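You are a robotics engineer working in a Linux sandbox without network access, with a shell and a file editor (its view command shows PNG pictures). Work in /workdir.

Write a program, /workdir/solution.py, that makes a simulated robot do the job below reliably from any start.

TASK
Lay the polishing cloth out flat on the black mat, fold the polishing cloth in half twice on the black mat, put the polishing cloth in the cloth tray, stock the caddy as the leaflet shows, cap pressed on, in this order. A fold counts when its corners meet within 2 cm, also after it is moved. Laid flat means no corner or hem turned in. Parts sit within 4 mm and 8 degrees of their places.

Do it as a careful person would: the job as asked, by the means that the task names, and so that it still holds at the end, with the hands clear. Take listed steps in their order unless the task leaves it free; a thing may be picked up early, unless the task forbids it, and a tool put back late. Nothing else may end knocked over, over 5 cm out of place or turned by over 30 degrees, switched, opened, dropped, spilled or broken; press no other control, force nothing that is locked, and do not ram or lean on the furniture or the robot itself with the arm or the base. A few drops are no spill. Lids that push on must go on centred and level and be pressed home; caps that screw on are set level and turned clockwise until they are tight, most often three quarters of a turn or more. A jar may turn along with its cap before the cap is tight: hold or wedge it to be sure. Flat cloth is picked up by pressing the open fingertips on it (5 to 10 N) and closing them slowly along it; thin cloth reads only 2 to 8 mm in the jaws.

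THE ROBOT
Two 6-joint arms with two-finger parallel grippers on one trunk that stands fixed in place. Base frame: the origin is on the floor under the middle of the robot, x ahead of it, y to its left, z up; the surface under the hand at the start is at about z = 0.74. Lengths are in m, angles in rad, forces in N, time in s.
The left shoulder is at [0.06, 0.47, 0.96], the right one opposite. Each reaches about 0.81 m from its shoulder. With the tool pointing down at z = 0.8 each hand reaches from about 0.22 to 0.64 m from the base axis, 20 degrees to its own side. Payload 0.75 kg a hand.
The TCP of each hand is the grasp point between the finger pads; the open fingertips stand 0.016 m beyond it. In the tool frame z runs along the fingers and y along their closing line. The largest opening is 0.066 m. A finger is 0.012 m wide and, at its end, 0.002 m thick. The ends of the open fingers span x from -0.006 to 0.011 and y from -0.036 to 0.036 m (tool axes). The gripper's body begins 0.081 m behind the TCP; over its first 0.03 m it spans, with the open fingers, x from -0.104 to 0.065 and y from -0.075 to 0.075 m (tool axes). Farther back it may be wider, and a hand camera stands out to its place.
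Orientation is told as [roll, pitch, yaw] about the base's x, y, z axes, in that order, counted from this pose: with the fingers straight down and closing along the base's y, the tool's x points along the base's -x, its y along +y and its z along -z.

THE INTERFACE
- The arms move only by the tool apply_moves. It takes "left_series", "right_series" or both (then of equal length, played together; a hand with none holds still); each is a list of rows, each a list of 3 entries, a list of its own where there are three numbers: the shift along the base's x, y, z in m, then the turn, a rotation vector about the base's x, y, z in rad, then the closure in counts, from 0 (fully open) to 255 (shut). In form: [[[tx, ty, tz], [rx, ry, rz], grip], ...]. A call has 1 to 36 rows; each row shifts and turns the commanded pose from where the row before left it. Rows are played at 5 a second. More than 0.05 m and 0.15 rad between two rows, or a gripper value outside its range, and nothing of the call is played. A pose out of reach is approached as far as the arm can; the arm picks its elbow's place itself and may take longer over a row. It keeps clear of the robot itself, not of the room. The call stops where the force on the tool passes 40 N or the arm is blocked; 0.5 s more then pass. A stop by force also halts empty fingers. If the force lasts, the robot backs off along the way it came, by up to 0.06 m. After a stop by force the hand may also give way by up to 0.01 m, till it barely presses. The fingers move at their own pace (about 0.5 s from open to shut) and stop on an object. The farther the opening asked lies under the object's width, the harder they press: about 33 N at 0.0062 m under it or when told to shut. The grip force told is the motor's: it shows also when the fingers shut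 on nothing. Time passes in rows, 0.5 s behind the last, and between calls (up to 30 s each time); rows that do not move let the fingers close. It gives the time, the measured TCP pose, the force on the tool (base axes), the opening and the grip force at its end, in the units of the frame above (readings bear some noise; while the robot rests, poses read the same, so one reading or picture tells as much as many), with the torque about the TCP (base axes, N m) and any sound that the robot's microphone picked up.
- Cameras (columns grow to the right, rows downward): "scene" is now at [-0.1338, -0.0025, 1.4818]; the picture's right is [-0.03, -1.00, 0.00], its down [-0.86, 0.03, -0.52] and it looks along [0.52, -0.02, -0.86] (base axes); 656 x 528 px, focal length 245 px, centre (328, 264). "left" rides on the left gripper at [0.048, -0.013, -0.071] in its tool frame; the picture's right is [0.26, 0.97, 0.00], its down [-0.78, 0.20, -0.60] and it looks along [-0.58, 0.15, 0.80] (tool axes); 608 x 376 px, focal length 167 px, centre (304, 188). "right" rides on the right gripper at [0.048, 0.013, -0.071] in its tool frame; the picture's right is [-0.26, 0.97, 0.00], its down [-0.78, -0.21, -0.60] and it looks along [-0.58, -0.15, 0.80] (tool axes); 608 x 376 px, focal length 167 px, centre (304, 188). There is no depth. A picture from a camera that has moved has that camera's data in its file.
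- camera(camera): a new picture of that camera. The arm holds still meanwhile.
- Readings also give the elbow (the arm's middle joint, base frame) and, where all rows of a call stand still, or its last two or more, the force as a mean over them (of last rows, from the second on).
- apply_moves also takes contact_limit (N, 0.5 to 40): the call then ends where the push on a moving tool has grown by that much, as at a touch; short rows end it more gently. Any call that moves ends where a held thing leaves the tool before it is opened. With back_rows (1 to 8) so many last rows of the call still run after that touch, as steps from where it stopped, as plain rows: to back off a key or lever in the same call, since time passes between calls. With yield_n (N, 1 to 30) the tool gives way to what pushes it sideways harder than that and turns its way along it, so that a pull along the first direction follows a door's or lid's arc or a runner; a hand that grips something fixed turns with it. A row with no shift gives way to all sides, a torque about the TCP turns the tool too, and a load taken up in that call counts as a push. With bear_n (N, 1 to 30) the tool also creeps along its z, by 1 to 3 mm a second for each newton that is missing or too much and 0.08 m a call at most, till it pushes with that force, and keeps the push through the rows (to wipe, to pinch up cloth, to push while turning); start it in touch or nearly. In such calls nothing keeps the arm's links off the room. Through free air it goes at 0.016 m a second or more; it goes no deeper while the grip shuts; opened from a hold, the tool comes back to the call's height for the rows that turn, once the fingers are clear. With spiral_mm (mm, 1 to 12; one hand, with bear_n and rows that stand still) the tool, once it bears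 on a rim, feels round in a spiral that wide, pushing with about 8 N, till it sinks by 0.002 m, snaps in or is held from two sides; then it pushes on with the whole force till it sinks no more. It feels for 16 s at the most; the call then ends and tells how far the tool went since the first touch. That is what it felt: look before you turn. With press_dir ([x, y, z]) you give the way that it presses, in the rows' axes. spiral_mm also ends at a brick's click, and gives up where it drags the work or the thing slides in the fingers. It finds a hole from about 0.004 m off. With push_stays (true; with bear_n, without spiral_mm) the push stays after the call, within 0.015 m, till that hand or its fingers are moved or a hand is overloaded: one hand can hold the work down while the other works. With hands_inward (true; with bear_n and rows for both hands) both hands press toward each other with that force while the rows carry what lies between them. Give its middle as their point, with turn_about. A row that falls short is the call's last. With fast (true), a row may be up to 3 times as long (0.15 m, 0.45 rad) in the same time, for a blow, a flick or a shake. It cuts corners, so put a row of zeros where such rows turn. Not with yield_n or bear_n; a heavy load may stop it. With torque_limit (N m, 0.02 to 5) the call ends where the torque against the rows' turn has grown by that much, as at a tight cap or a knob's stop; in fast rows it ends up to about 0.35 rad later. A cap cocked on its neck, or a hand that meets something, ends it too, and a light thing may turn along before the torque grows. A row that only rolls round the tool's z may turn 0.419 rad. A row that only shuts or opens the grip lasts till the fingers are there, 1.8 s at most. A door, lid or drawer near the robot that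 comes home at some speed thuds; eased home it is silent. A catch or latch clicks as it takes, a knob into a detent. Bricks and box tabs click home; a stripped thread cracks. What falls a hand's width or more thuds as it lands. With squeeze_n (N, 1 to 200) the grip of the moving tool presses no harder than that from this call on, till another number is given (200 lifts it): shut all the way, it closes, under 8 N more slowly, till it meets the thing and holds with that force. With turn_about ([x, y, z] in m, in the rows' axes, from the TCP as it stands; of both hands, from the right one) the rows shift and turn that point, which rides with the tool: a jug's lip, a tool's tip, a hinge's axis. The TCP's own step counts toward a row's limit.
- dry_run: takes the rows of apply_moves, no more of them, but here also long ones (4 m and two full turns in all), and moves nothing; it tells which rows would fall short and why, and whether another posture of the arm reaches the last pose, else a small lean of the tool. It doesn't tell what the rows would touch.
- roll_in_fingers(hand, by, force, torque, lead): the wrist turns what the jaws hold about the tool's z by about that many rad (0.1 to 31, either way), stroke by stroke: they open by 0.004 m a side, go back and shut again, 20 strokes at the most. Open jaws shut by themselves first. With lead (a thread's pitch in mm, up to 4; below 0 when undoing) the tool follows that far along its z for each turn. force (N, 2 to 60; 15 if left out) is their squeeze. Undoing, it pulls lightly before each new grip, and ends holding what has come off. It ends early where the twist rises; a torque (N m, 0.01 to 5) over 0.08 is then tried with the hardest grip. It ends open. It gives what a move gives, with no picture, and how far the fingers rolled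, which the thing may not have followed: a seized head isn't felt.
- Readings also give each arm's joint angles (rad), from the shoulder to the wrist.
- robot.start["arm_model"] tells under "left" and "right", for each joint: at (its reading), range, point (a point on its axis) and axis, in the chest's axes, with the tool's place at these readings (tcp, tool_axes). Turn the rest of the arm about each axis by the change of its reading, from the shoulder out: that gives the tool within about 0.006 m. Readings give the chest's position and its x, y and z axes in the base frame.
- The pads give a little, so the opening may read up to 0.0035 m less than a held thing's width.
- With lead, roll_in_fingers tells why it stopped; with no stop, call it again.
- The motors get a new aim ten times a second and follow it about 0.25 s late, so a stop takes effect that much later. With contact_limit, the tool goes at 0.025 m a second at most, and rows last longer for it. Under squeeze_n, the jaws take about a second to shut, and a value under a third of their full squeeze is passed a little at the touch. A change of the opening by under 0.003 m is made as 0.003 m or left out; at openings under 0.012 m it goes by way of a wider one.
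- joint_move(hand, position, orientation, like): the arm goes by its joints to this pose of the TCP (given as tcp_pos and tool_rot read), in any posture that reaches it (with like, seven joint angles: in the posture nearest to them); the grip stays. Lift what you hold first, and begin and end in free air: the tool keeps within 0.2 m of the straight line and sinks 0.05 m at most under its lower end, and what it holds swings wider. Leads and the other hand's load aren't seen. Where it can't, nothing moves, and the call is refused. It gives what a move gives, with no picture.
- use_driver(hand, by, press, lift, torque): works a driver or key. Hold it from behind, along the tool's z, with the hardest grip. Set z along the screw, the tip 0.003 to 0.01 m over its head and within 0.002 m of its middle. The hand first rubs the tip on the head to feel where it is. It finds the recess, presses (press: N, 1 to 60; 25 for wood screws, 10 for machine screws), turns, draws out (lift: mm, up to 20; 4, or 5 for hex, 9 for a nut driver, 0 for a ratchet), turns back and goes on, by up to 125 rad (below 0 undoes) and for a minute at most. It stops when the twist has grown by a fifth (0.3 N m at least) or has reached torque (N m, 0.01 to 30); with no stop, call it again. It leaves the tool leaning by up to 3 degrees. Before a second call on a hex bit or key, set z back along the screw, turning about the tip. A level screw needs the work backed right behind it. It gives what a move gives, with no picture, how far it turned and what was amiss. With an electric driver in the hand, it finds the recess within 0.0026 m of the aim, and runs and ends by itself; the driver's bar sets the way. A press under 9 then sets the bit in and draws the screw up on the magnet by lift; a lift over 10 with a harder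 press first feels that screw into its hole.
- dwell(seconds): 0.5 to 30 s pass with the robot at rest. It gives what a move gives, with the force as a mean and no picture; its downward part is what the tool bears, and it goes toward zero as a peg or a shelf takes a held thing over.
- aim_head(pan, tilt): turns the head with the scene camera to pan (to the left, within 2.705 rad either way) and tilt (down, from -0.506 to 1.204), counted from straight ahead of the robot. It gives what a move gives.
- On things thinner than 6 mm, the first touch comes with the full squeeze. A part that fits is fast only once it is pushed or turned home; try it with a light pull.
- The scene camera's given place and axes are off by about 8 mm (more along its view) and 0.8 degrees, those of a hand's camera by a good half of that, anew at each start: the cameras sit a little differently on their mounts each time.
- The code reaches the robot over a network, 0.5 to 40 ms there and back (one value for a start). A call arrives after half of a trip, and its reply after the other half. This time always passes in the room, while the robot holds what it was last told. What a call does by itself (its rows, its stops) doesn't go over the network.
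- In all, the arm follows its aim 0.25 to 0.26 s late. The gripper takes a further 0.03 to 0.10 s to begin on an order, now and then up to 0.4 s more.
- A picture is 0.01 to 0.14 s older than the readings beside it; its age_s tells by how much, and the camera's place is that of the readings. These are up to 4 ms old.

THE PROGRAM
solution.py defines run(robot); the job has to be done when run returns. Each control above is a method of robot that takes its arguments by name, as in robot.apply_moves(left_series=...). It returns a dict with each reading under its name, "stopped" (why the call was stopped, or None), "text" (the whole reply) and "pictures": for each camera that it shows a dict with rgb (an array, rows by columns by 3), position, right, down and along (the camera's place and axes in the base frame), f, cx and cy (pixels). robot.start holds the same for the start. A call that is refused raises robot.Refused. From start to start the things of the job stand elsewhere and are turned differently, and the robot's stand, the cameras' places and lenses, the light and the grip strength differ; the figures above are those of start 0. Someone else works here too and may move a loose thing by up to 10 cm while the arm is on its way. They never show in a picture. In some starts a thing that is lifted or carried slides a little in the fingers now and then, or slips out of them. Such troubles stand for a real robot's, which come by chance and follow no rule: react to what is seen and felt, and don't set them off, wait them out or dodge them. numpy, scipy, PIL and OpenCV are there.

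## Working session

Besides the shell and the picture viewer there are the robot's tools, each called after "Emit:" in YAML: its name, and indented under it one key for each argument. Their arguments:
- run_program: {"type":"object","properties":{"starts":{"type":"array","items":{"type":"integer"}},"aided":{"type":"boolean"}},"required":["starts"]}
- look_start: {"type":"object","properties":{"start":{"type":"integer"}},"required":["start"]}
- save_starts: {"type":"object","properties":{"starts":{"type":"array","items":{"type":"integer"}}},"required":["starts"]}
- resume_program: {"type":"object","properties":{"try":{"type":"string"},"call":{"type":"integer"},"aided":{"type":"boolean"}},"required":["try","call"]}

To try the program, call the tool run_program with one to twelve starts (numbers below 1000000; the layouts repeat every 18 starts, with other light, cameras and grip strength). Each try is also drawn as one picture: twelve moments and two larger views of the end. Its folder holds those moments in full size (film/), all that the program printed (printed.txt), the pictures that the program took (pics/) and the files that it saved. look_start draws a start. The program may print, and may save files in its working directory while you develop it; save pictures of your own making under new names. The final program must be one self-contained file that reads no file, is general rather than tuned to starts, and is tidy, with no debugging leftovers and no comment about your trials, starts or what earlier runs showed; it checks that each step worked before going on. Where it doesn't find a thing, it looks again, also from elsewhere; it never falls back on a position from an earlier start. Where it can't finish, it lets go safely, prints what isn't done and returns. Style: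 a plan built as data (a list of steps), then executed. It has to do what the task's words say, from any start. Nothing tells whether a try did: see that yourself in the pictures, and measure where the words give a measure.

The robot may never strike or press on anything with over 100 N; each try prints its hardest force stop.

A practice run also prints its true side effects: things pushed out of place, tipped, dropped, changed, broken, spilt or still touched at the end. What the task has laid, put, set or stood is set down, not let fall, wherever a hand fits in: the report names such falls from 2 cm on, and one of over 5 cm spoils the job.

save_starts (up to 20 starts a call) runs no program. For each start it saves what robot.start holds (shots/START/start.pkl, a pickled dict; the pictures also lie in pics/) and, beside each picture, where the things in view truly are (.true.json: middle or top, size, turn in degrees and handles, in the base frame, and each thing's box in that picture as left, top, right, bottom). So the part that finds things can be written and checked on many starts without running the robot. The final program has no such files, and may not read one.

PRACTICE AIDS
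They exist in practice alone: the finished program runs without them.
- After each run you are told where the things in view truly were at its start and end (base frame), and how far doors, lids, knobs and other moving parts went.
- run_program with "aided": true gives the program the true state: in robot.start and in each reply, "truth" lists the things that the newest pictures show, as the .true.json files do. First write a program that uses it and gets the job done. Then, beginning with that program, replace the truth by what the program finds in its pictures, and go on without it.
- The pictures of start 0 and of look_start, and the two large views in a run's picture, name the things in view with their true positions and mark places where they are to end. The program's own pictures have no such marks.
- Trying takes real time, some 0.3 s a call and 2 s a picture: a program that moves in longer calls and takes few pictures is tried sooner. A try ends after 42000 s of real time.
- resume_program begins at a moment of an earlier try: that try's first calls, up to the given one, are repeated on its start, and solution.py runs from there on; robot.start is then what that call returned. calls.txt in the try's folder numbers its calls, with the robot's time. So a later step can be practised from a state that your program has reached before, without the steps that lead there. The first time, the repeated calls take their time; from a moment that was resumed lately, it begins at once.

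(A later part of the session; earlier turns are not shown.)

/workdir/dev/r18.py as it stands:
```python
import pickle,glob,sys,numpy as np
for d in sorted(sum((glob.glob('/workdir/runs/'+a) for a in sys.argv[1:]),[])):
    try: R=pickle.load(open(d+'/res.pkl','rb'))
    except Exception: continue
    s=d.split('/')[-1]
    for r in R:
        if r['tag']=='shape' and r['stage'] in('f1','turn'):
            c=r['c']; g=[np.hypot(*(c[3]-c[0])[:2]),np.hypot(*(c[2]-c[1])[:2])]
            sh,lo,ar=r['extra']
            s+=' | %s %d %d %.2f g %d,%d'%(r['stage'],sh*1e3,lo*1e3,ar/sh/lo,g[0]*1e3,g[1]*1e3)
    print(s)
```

```bash
cd /workdir; wc -l dev/src/*; cat dev/src/45_fold.py
```

```text
    84 dev/src/00_base.py
   333 dev/src/10_arm.py
   206 dev/src/20_calib.py
   108 dev/src/25_survey.py
   145 dev/src/30_see.py
   308 dev/src/40_cloth.py
   409 dev/src/45_fold.py
   266 dev/src/50_things.py
   133 dev/src/55_plan.py
   316 dev/src/60_stock.py
    91 dev/src/65_caddy.py
    70 dev/src/70_run.py
  2469 total


# ---------------------------------------------------------------- folding

RIDGE_OPENING = 0.043
RIDGE_WIDTH = 0.016
LONGEST_HALF = 0.151
# The least and the greatest sides of the cloth after so many clean folds.
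FOLDED_SIDES = {1: ((0.135, 0.28), (0.163, 0.323)), 2: ((0.135, 0.14), (0.175, 0.185))}
# Place along x, height and tilt of the fingertips while the hanging halves are drawn down on the mat.
LAY_HALVES = ((0.56, 0.168, 0.55), (0.555, 0.150, 0.55), (0.50, 0.132, 0.50), (0.44, 0.112, 0.38),
              (0.39, 0.085, 0.22), (0.34, 0.048, 0.08), (0.30, 0.015, 0.0))
# The arch lies so far from the strip's end and from its hems, and is raised between two openings.
ARCH_ALONG = 0.045
ARCH_INSET = 0.034
ARCH_OPENINGS = 0.056, 0.040, 0.035
TUNNEL_ROOM = 0.004
HEM_SLOPE = 0.60
HEM_OPENING = 0.032
HEM_DEPTH = 0.042
SPINE_ALONG = 0.042
SPINE_INNER = 0.03
ROLLED_WRIST = np.array([0.0, 0.0, 0.0, 1.5, 0.0, 0.0])
# Share of the way and height of the fingertips while a fold is turned over, and each hand's roll and bend.
FLIP = ((0.06, 0.032, (0.3, 0.55), (0.6, 1.3)), (0.16, 0.058, (0.75, 0.35), (0.95, 0.85)),
        (0.28, 0.080, (1.2, 0.15), (1.3, 0.45)), (0.45, 0.090, (1.65, -0.03), (1.65, -0.03)),
        (0.64, 0.080, (2.0, -0.2), (2.0, -0.2)), (0.79, 0.062, (2.3, -0.4), (2.3, -0.4)),
        (0.91, 0.040, (2.7, -0.6), (2.75, -0.6)), (1.0, 0.016, (np.pi, -0.75), (np.pi, -0.8)))
# The corner that the left hand holds reaches along the strip and out from it: at least and at most so far
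# from the fingertips, and so much farther when it lies flat than when it stands up along the fingers.
FLAP_LIMITS = (0.034, 0.033), (0.054, 0.045)
FLAP_SPREAD = 0.010, 0.009
RELEASE = 0.016
SMOOTHING = 0.07, 0.106
CORNER_STROKE = (0.018, 0.006), (0.021, 0.022)
FOLD_OPENING = 0.04
UNDER_FOLD = (-0.008, 0.0), (0.005, 0.0), (0.014, 0.003)
# Share of the way to the tray's rim, share of the turn, height and slope of the fingertips that tow the cloth.
TOW_ROUND = ((0.2, 0.2, 0.025, 0.68), (0.45, 0.5, 0.034, 0.78), (0.7, 0.8, 0.047, 0.82), (1.0, 1.0, 0.058, 0.88))
# Way past the tray's middle, height and slope.
TOW_IN = ((-0.04, 0.052, 1.0), (0.02, 0.026, 1.2), (0.054, 0.02, 1.3))


def tip_pose(tip, axes):
    return tip - axes @ FINGERTIP, axes


def come_down(rig, poses):
    """Brings the fingertips to their poses just above the cloth, and presses them on it."""
    if rig.follow({arm: [pose] for arm, pose in poses.items()}, 0.018):
        raise Failed("a hand struck something")
    rig.settle(poses, 0.0007, 4)
    rig.press(poses, PINCH_FORCE)


def close_slowly(rig, shifts, width, rows):
    rig.nudge(shifts, closure(width), rows)
    rig.open_to(shifts, width)


def raise_ridge(rig, cloth):
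    """Both hands gather a ridge on the line that halves the cloth between its near and its far edge."""
    holds = []
    for arm in rig.arms.values():
        out = arm.side * cloth.leftward
        point = cloth.rim(cloth.centre, out) - 0.022 * out
        point = (cloth.rim(point, cloth.ahead) + cloth.rim(point, -cloth.ahead)) / 2 + 0.002 * cloth.ahead
        holds.append(Hold(arm, point, bearing(-out), 0.35))
        arm.grip = closure(RIDGE_OPENING)
    rig.swing({h.arm: (h.pose(0.05)[0] + [0.0, 0.02 * h.arm.side, 0.0], h.pose()[1]) for h in holds})
    come_down(rig, {hold.arm: hold.pose(0.007) for hold in holds})
    for width in (RIDGE_WIDTH, 0.0):
        close_slowly(rig, {hold.arm: 0 * UP for hold in holds}, width, 7)
        rig.ease(rig.arms.values())
    return holds


def holds_middle(rig, hold):
    """Whether the cloth reaches equally far to both sides of a hand's shut fingers."""
    view, tip = rig.look(hold.arm), at_height(hold.arm.tip, hold.point[2])
    out, steps, halves = unit(hold.arm.pose[1][:, 0] * [1, 1, 0]), np.arange(0.095, 0.2, 0.001), []
    for way in (-1, 1):
        pixels = view.pixels(tip + np.arange(-0.012, 0.018, 0.001)[:, None, None] * out
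                             + way * steps[:, None] * np.cross(out, UP))
        reaches = (steps * (is_yellow(colours_at(view.rgb, pixels)) & view.shows(pixels))).max(1)
        halves.append(np.median(reaches[reaches > 0]) if reaches.any() else 0.0)
    note(*mm(halves))  # DBG
    return hold.arm.width > CLOTH_IN_JAWS and max(halves) + np.ptp(halves) / 2 < LONGEST_HALF


def folded_cloth(job, folds):
    """The cloth in the head's picture, where it has the shape of so many clean folds."""
    cloth = Cloth(job.overview(), job.room, MAT_TOP + 0.004 * folds)
    sides, (least, greatest) = np.sort(cloth.sides), FOLDED_SIDES[folds]
    probe(job.rig, 'shape', (*sides, cloth.area))  # DBG
    if (sides < least).any() or (sides > greatest).any() or cloth.area < 0.75 * sides.prod():
        raise Failed("the cloth's corners do not meet")
    return cloth


def fold_once(job):
    rig = job.rig
    cloth = Cloth(job.overview(), job.room)
    if not cloth.is_flat:
        raise Failed("the cloth no longer lies flat")
    holds = raise_ridge(rig, cloth)
    probe(rig, 'ridge')  # DBG
    if not all(holds_middle(rig, hold) for hold in holds):
        spread(rig, {hold.arm: 0 * UP for hold in holds})
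        raise Failed("the fingers did not get the cloth's middle")
    hang_and_lay(rig, holds, LAY_HALVES)
    rig.open_to(rig.arms.values(), 0.03)
    folded_cloth(job, 1)


def turn_strip(job):
    """Slides the halved cloth round by a quarter turn, its hems to the left, and draws it taut."""
    cloth, mat = folded_cloth(job, 1), job.room.mat
    start, goal = at_height(cloth.centre, MAT_TOP), np.array([mat[0] - 0.015, max(mat[1] + 0.02, -0.035), MAT_TOP])
    spokes, turned = np.array([[0.02, 0.12, 0.0], [0.03, -0.11, 0.0]]), np.pi / 2 - cloth.yaw
    routes = stroke_routes({
        arm: [start + s * (goal - start) + rot_z(cloth.yaw + s * (turned + 0.06)) @ spoke * (1 + 0.05 * s)
              for s in np.linspace(0, 1, 10)] for arm, spoke in zip(job.rig.arms.values(), spokes)}, turned)
    if not routes:
        raise Failed("the halved cloth is out of reach")
    stroke(job.rig, routes)
    cloth = folded_cloth(job, 1)
    if cloth.sides[0] < cloth.sides[1] or abs(cloth.yaw) > 0.2:
        raise Failed("the halved cloth has not turned with the fingers")


def side_axes(side, inward, slope):
    """Fingers that point inward and down by `slope`, one above the other, the camera to their left
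    (`side` 1) or to their right (-1)."""
    z, x = np.cos(slope) * inward - np.sin(slope) * UP, side * np.cross(UP, inward)
    return np.stack([x, np.cross(z, x), z], 1)


def tunnel(view, mouth, along):
    """Where along the hem a fingertip has most room under the arch, and how much."""
    spots, heights = np.arange(-0.024, 0.036, 0.0005), np.arange(-0.012, 0.03, 0.0005)
    red, green, blue = colours_at(view.rgb, view.pixels(mouth + spots[:, None, None] * along + heights[:, None] * UP)).T
    cloth = (blue < 0.55 * green - 4) & (green < 1.08 * red)
    roof = ndimage.median_filter(heights[cloth.argmax(0)], 5)
    floor = np.interp(spots, spots[[0, -1]], [np.median(roof[:8]), np.median(roof[-8:])])
    room = ndimage.gaussian_filter1d(ndimage.minimum_filter1d(roof - floor, 21), 2)
    best = np.argmax(np.where(np.abs(spots) < 0.014, room, -1.0))
    return spots[best], room[best]


def feel_mat(rig, arm, pose, opening):
    """Comes down from a pose till the lower finger touches; gives the fingertips' mean height there."""
    rig.follow({arm: [pose]}, 0.008)
    rig.settle({arm: pose}, 0.001, 2)
    rig.press([arm], 3.0, FINGERTIP - np.sign(pose[1][2, 1]) * np.array([0.0, opening / 2 + 0.002, 0.0]))
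    height = arm.tip[2]
    probe(rig, 'felt', height - (pose[0] + pose[1] @ FINGERTIP)[2] + 0.004)  # DBG
    rig.ease([arm])
    return height


def take_hems(rig, strip, along):
    """The right hand arches both layers near the strip's end; the left one reaches in under the arch.
    Tells whether it has got both."""
    left, right, out = rig.left, rig.right, np.cross(UP, along)
    hem = strip.rim(strip.corners[0] + ARCH_ALONG * along - 0.03 * out, out)
    middle = at_height(strip.rim(hem - ARCH_INSET * out, -along), MAT_TOP) + ARCH_ALONG * along
    arch = Hold(right, middle + 0.003 * UP, bearing(out), 0.58)
    axes, mouth = side_axes(1, -out, HEM_SLOPE), middle + ARCH_INSET * out
    tip = mouth - HEM_DEPTH * out + (HEM_OPENING / 2 + 0.005) * np.cos(HEM_SLOPE) * UP
    lookout = tip_pose(mouth - 0.028 * along + 0.02 * out + 0.022 * UP, axes)
    left.grip, right.grip = closure(HEM_OPENING), closure(ARCH_OPENINGS[0])
    if left.joints[4] > 0:
        rig.take_posture(left, left.inverse(*tip_pose(tip + [0.02, 0.07, 0.1], axes), ROLLED_WRIST))
    rig.follow({left: [lookout]}, 0.018)
    rig.swing({right: arch.pose(0.05)})
    come_down(rig, {right: arch.pose(0.006)})
    for opening in ARCH_OPENINGS[1:]:
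        close_slowly(rig, {right: 0 * UP}, opening, 7)
        aside, room = tunnel(rig.look(left), mouth - 0.003 * out, along)
        probe(rig, 'front', (aside, room, mouth, along))  # DBG
        if room > TUNNEL_ROOM:
            break
    tip = tip + aside * along
    outside = tip_pose(tip + (HEM_DEPTH + 0.019) * out + 0.004 * UP, axes)
    tip = at_height(tip, feel_mat(rig, left, outside, HEM_OPENING) + 0.001)
    for pose in (tip_pose(tip + back * out, axes) for back in np.linspace(HEM_DEPTH + 0.002, 0.0, 5)):
        rig.follow({left: [pose]}, 0.008)
        rig.settle({left: pose}, 0.001, 2)
    probe(rig, 'in')  # DBG
    rig.ease([right])
    rig.follow({right: [(right.place + 0.05 * UP - 0.04 * out, right.pose[1])]}, 0.015)
    for width in (0.016, 0.007, 0.0):
        close_slowly(rig, {left: 0 * UP}, width, 3)
    rig.follow({left: [tip_pose(tip + 0.012 * along + 0.02 * UP, axes)]}, 0.015)
    view = rig.look(left)
    beneath = at_height(tip, MAT_TOP + 0.002) + np.array(
        [a * along + b * out for a in np.arange(-0.003, 0.033, 0.003) for b in np.arange(0.001, 0.017, 0.003)])
    left_behind = is_yellow(colours_at(view.rgb, view.pixels(beneath))).mean()
    probe(rig, 'lifted', (left_behind, view.pixels(beneath)))  # DBG
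    rig.follow({left: [tip_pose(tip + 0.005 * along, axes)]}, 0.01)
    if left_behind < 0.4 and left.width > CLOTH_IN_JAWS:
        return True
    rig.open_to([left], HEM_OPENING)
    rig.follow({left: [outside]}, 0.01)
    return False


def scoop_fold(rig, arm, nose, out, axes, thick, inner, shift):
    """One fingertip presses on the layers `inner` behind a fold, the other scoops the fold up."""
    outer = 0.012
    axes = turn(np.cross(UP, out) * np.arcsin(0.6 * thick / (inner + outer))) @ axes
    point = at_height(nose + (outer - inner) / 2 * out, MAT_TOP + 0.7 * thick)
    arm.grip = closure(inner + outer)
    rig.swing({arm: arm.within_reach(point + 0.06 * UP, axes)})
    come_down(rig, {arm: arm.within_reach(point + 0.007 * UP, axes)})
    close_slowly(rig, {arm: -shift * out}, 0.0, 7)
    rig.ease([arm])
    if arm.width < CLOTH_IN_JAWS:
        raise Failed("the fingers did not pick the fold up")


def flip_pose(arm, tip, out, roll, bend):
    """Fingers that hold the cloth from the side, bent against its plane, and rolled over with it."""
    return tip_pose(tip, turn(roll * out) @ side_axes(arm.side, -arm.side * out, bend))


def flip_route(arm, out, goal):
    """A hand's poses in an arc to the goal, rolling as far as its wrist allows."""
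    stations = [(at_height(arm.tip + share * (goal - arm.tip), MAT_TOP + height), *hands[HANDS.index(arm.name)])
                for share, height, *hands in FLIP]
    end, _, last_bend = stations[-1]
    for most in np.arange(np.pi, 2.4, -0.04):
        last = flip_pose(arm, end, out, most, last_bend)
        joints = arm.inverse(*last, arm.joints)
        if joints is not None and joints[2] > 0.6 and -2.92 < joints[5] < 1.0:
            return [flip_pose(arm, tip, out, min(roll, most - 0.15), bend) for tip, roll, bend in stations[:-1]] + [last]
    raise Failed("the far end of the halved cloth is out of reach")


def edge_beyond(view, points, way):
    """How far the cloth's edge lies beyond some points along it, at each of them."""
    steps = np.arange(-0.025, 0.025, 0.0005)
    cloth = is_yellow(colours_at(view.rgb, view.pixels(points[:, None] + steps[:, None] * way)))
    return np.where(cloth, steps, steps[0]).max(1)


def sight_far_end(rig, corner, along):
    """The strip's far corner, sighted along its edge: the head sees it too far off where it curls up."""
    out = np.cross(UP, along)
    rig.swing({rig.right: rig.right.within_reach(corner - 0.11 * out + 0.1 * UP, tool_axes(bearing(out), 0.75))})
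    rig.call("dwell", seconds=0.5)
    edge = corner - np.outer(np.arange(0.008, 0.03, 0.002), out)
    beyond = np.median(edge_beyond(rig.look(rig.right), edge, along))
    probe(rig, 'sighted', (corner + beyond * along, corner))  # DBG
    return corner + beyond * along if abs(beyond) < 0.02 else corner


def turn_over(rig, along, corner, flap):
    """Both hands take the strip's end over to its far corner, and line it up with the hems below.
    Gives the place that the left one is to come down at."""
    out, aside = np.cross(UP, along), 0.0
    landing = at_height(corner - flap @ [along, out], rig.left.tip[2])
    way, crease = unit(landing - rig.left.tip), (landing + rig.left.tip) / 2
    routes = {arm: flip_route(arm, out, arm.tip + 2 * (crease - arm.tip) @ way * way + LEAD * (arm.side < 0) * way) for arm in rig.arms.values()}
    for first in range(0, len(FLIP), 2):
        if first == len(FLIP) - 2:
            hem = corner - np.outer(np.arange(0.02, 0.06, 0.002), along)
            rig.call("dwell", seconds=0.5)
            aside = np.clip(np.median(edge_beyond(rig.look(rig.left), hem - 0.001 * UP, out)), -0.012, 0.012)
            probe(rig, 'hem', aside)  # DBG
        legs = {arm: [(place + aside * out, axes) for place, axes in route[first:first + 2]]
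                for arm, route in routes.items()}
        if rig.follow(legs, 0.018):
            raise Failed("the hands were stopped while they turned the fold over")
    rig.settle({arm: leg[-1] for arm, leg in legs.items()}, 0.001, 2)
    return landing + aside * out


def draw_out(rig, arm):
    """Opens the jaws a little and draws the fingers out from between the layers."""
    rig.open_to([arm], RELEASE)
    rig.follow({arm: [(arm.place - 0.055 * arm.pose[1][:, 2], arm.pose[1])]}, 0.01)


def roll_back(rig, arm):
    rig.follow({arm: [(arm.place + [-0.04, 0.02 * arm.side, 0.09], arm.pose[1] @ rot_z(0.6 * arm.side))]})


def smooth_out(rig, landing, along):
    """The left hand holds the hems down while the right one lets go and strokes the slack away from them;
    the right one then holds the cloth down while the left one lets go and strokes the corner flat."""
    left, right, start, out = rig.left, rig.right, at_height(landing, MAT_TOP + 0.009), np.cross(UP, along)
    axes = left.pose[1]
    rig.settle({left: tip_pose(start, axes)}, 0.001, 2)
    rig.press([left], 5.0)
    draw_out(rig, right)
    roll_back(rig, right)
    probe(rig, 'pinned')  # DBG
    stroke(rig, {right: [tip_pose(start - gone * out, tool_axes(bearing(out), 0.58)) for gone in SMOOTHING]})
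    come_down(rig, {right: tip_pose(start - 0.08 * out + 0.008 * UP, right.pose[1])})
    probe(rig, 'smooth')  # DBG
    rig.ease([left])
    rig.follow({left: [(left.place + 0.008 * UP, axes)]}, 0.008)
    draw_out(rig, left)
    probe(rig, 'free')  # DBG
    corner = [tip_pose(start + a * along + b * out, axes @ rot_z(0.3)) for a, b in CORNER_STROKE]
    left.grip = closure(0.004)
    rig.follow({left: [(corner[0][0] + 0.04 * UP, corner[0][1])]})
    slide(rig, {left: corner})
    probe(rig, 'ironed')  # DBG
    roll_back(rig, left)
    rig.ease([right])


def fold_again(job):
    rig = job.rig
    job.park()
    for _ in range(3):
        job.park(rig.right)
        strip = Cloth(rig.look(), job.room, MAT_TOP + 0.004)
        along = unit(at_height(strip.corners[3] - strip.corners[0], 0.0))
        probe(rig, 'before', strip.corners)  # DBG
        if take_hems(rig, strip, along):
            break
    else:
        raise Failed("the fingers did not get both layers of the halved cloth")
    out = np.cross(UP, along)
    near, _, _, far = Cloth(rig.look(), job.room, MAT_TOP + 0.004).corners
    flap = np.clip([-along, out] @ (near - rig.left.tip) + FLAP_SPREAD, *FLAP_LIMITS)
    note('flap', *mm(flap))  # DBG
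    sighted = sight_far_end(rig, far, along)
    end = strip.rim(strip.corners[1] + 0.03 * (along + out), -along)
    scoop_fold(rig, rig.right, strip.rim(end + SPINE_ALONG * along, -out), -out, tool_axes(bearing(-along), 0.25),
               0.003, SPINE_INNER, SPINE_INNER / 2 - 0.001)
    far = Cloth(rig.look(), job.room, MAT_TOP + 0.004).corners
    probe(rig, 'spine', far)  # DBG
    landing = turn_over(rig, along, sighted + (far[3] - sighted) @ out * out, flap)
    probe(rig, 'held', landing)  # DBG
    smooth_out(rig, landing, along)
    folded_cloth(job, 2)
    job.fold_heading = bearing(along)


def grip_fold(rig, nose, inward, slope):
    """The right hand takes a round fold by its faces, with its lower finger under the bulge."""
    arm, axes = rig.right, side_axes(1, inward, slope)
    tip = nose + (FOLD_OPENING / 2 + 0.002) * axes[:, 1]
    arm.grip = closure(FOLD_OPENING)
    above = arm.inverse(*tip_pose(tip - 0.03 * inward + 0.1 * UP, axes))
    if above is None:
        raise Failed("the folded cloth is out of reach")
    rig.take_posture(arm, above if above[4] < 0 else flipped(above))
    outside = tip_pose(tip - 0.016 * inward + 0.007 * UP, axes)
    tip = at_height(tip, feel_mat(rig, arm, outside, FOLD_OPENING) + 0.001)
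    for pose in (tip_pose(tip + depth * inward + rise * UP, axes) for depth, rise in UNDER_FOLD):
        rig.follow({arm: [pose]}, 0.008)
        rig.settle({arm: pose}, 0.001, 1)
    probe(rig, 'under')  # DBG
    for width in (0.026, 0.013, 0.0):
        close_slowly(rig, {arm: 0 * UP}, width, 3)
    if arm.width < CLOTH_IN_JAWS:
        raise Failed("the fingers did not pick the fold up")


def tow_route(start, way, tray, yaw):
    """Places, headings and slopes of the fingertips that swing the cloth round behind them and over the rim."""
    onward, last = heading(yaw - np.pi / 2), yaw + 1.48
    tray = tray + 0.008 * heading(yaw)
    rim = tray - TRAY_SIDE / 2 * onward
    bend = np.array([min(rim[0], start[0]) - 0.09 * np.cos(way), start[1] + 0.3 * (rim[1] - start[1]), 0.0])
    route = [(at_height((1 - s) ** 2 * start + 2 * s * (1 - s) * bend + s ** 2 * rim, TABLE + height),
              way + turned * (last - way), slope) for s, turned, height, slope in TOW_ROUND]
    route += [(at_height(tray + gone * onward, TABLE + height), last, slope) for gone, height, slope in TOW_IN]
    return [station for station in route[:-1] if (station[0] - start) @ onward > 0] + route[-1:]


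def tow_pose(arm, tip, way, slope):
    """The fingers' pose at a station, less steep where the wrist would meet its end."""
    for less in np.arange(0.0, 0.5, 0.03):
        pose = tip_pose(tip, side_axes(1, heading(way), slope - less))
        joints = arm.inverse(*pose, arm.joints)
        if joints is not None and 0.0 < joints[5] < 2.9:
            return pose
    raise Failed("the tray is out of reach")


def put_in_tray(job):
    """Tows the cloth by its last fold, so that its layers lie on each other all the way."""
    rig, arm = job.rig, job.rig.right
    cloth = folded_cloth(job, 2)
    tray, yaw = job.find_tray(rig.look())
    inward = max(quarters(cloth.yaw), key=lambda n: n @ heading(job.fold_heading))
    across = np.cross(UP, inward)
    ends = [cloth.rim(cloth.centre + aside * across, -inward) for aside in (-0.035, 0.035)]
    way = bearing(np.cross(ends[1] - ends[0], UP))
    nose = at_height(cloth.rim(cloth.centre, -inward), MAT_TOP)
    near_tray = np.abs((nose - 0.1 * inward - tray) @ rot_z(yaw))[:2].max() < TRAY_SIDE / 2 + 0.04
    grip_fold(rig, nose, heading(way), 1.0 if near_tray else HEM_SLOPE)
    probe(rig, 'picked')  # DBG
    for tip, job.fold_heading, slope in tow_route(arm.tip, way, tray, yaw):
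        convey(rig, {arm: tow_pose(arm, tip, job.fold_heading, slope)}, 0.015)
        probe(rig, 'tow')  # DBG
    rig.open_to([arm], 0.03)
    rig.nudge({arm: -0.12 * arm.pose[1][:, 2]}, rows=8)
    cloth = folded_cloth(job, 2)
    tray, yaw = job.find_tray(rig.look())
    if np.abs((cloth.outline - tray) @ rot_z(yaw))[:, :2].max() > TRAY_SIDE / 2 + 0.005:
        raise Failed("the cloth does not lie within the tray")
```

```bash
cd /workdir; cat dev/src/70_run.py; cat dev/build.py; cat dev/xh.py | head -120
```

```text
# ---------------------------------------------------------------- the plan

@dataclass(frozen=True)
class Step:
    """What is done and by which function; how often it may fail; the step that the work is then
    taken up at, if not this one; and the step without which it cannot be done."""
    name: str
    action: Callable
    tries: int = 2
    back_to: str = None
    needs: str = "measure the table"


PLAN = [
    Step("measure the table", survey, needs=None),
    Step("take the caddy off the cloth", free_cloth),
    Step("lay the cloth out flat", lay_flat),
    Step("make room for folding", make_room, needs="lay the cloth out flat"),
    Step("fold the cloth in half", fold_once, 4, "lay the cloth out flat", "lay the cloth out flat"),
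    Step("turn the halved cloth", turn_strip, 3, "lay the cloth out flat", "fold the cloth in half"),
    Step("fold the cloth in half again", fold_again, 3, "lay the cloth out flat", "turn the halved cloth"),
    Step("put the cloth in the tray", put_in_tray, 3, needs="fold the cloth in half again"),
    Step("put the caddy back", put_caddy_back),
    Step("put the dropper bottle in the caddy", partial(stock, kind=BOTTLE), 1),
    Step("press the cap on", partial(stock, kind=CAP), 1, needs="put the dropper bottle in the caddy"),
    Step("put the dust blower in the caddy", partial(stock, kind=BLOWER), 1),
    Step("put the swab tube in the caddy", partial(stock, kind=TUBE), 1),
    Step("stand the dust blower upright", right_blower, 1, needs="put the dust blower in the caddy"),
]


def clear_hands(job):
    """Lets go of the cloth, and takes both hands away from the table."""
    for action in (let_cloth_go, Job.park):
        try:
            action(job)
        except Failed as trouble:
            print(f"While clearing the hands, {trouble}.")


def execute(job, plan):
    """Works through the plan; gives the names of the steps that are not done."""
    names = [step.name for step in plan]
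    failures, done, index = dict.fromkeys(names, 0), {None}, 0
    while index < len(plan):
        step, index = plan[index], index + 1
        if step.needs not in done:
            continue
        try:
            step.action(job)
            done.add(step.name)
            stage_end(job, step)  # DBG
        except Failed as trouble:
            print(f"Could not {step.name}: {trouble}.")
            stage_end(job, step, trouble)  # DBG
            clear_hands(job)
            failures[step.name] += 1
            if failures[step.name] < step.tries:
                index = names.index(step.back_to or step.name)
                done -= set(names[index:])
    return [name for name in names if name not in done]


def run(robot):
    job = Job(robot)
    undone = execute(job, PLAN)
    clear_hands(job)
    print("Not done: " + "; ".join(undone) + "." if undone else "All done.")
import sys,glob,re
parts=[open(f).read().strip('\n') for f in sorted(glob.glob('/workdir/dev/src/*.py'))]
src='\n\n\n'.join(parts)+'\n'
open('/workdir/dev/lib.py','w').write(src)
if sys.argv[1:]==['final']:
    open('/workdir/solution.py','w').write(''.join(l for l in src.splitlines(True) if not l.rstrip().endswith('# DBG')))
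elif len(sys.argv)>1:
    open('/workdir/solution.py','w').write(src+''.join('\n\n'+open('/workdir/dev/'+a).read() for a in sys.argv[1:]))
def variant():
    for i in range(100):
        try:
            os.close(os.open('/workdir/v/lock%d' % i, os.O_CREAT | os.O_EXCL)); return i
        except FileExistsError: pass
```

```bash
cd /workdir; ls | head -30; ls -d */164* 2>/dev/null | head -20; cd dev; python3 r18.py '164*' | tail -40
```

```text
dev
pics
runs
shots
solution.py
start0
v
runs/164_start609
runs/164_start610
runs/164_start611
runs/164_start612
runs/164_start613
runs/164_start614
runs/164_start615
runs/164_start616
runs/164_start622
runs/164_start623
runs/164_start625
runs/164_start629
164_start609 | f1 152 312 0.90 g 6,4 | turn 152 312 0.90 g 6,4 | turn 158 313 0.90 g 4,4
164_start610 | f1 153 309 0.91 g 6,3 | turn 151 309 0.92 g 6,3 | turn 158 311 0.92 g 5,4
164_start611 | f1 151 314 0.90 g 15,18 | turn 151 314 0.90 g 15,18 | turn 152 327 0.91 g 13,18
164_start612 | f1 152 307 0.92 g 4,3 | turn 153 308 0.92 g 4,3 | turn 158 315 0.92 g 3,3
164_start613 | f1 154 311 0.90 g 6,3 | turn 154 311 0.90 g 6,3 | turn 156 307 0.93 g 5,5
164_start614 | f1 152 307 0.91 g 5,3 | turn 152 307 0.91 g 5,3 | turn 158 309 0.92 g 4,4
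164_start615 | f1 155 310 0.91 g 5,3 | turn 155 310 0.91 g 5,3 | turn 159 316 0.90 g 4,3
164_start616 | f1 153 311 0.90 g 5,5 | turn 154 311 0.90 g 5,5 | turn 159 313 0.90 g 4,5
164_start622 | f1 151 311 0.90 g 7,4 | turn 151 313 0.90 g 7,4 | turn 158 315 0.89 g 7,5
164_start623 | f1 153 314 0.90 g 4,3 | turn 153 313 0.91 g 4,3 | turn 160 318 0.89 g 2,3
164_start625 | f1 153 313 0.90 g 6,4 | turn 153 313 0.90 g 6,4 | turn 158 314 0.91 g 7,5
164_start629 | f1 154 312 0.91 g 7,5 | turn 154 312 0.91 g 7,5 | turn 159 312 0.91 g 5,5
```

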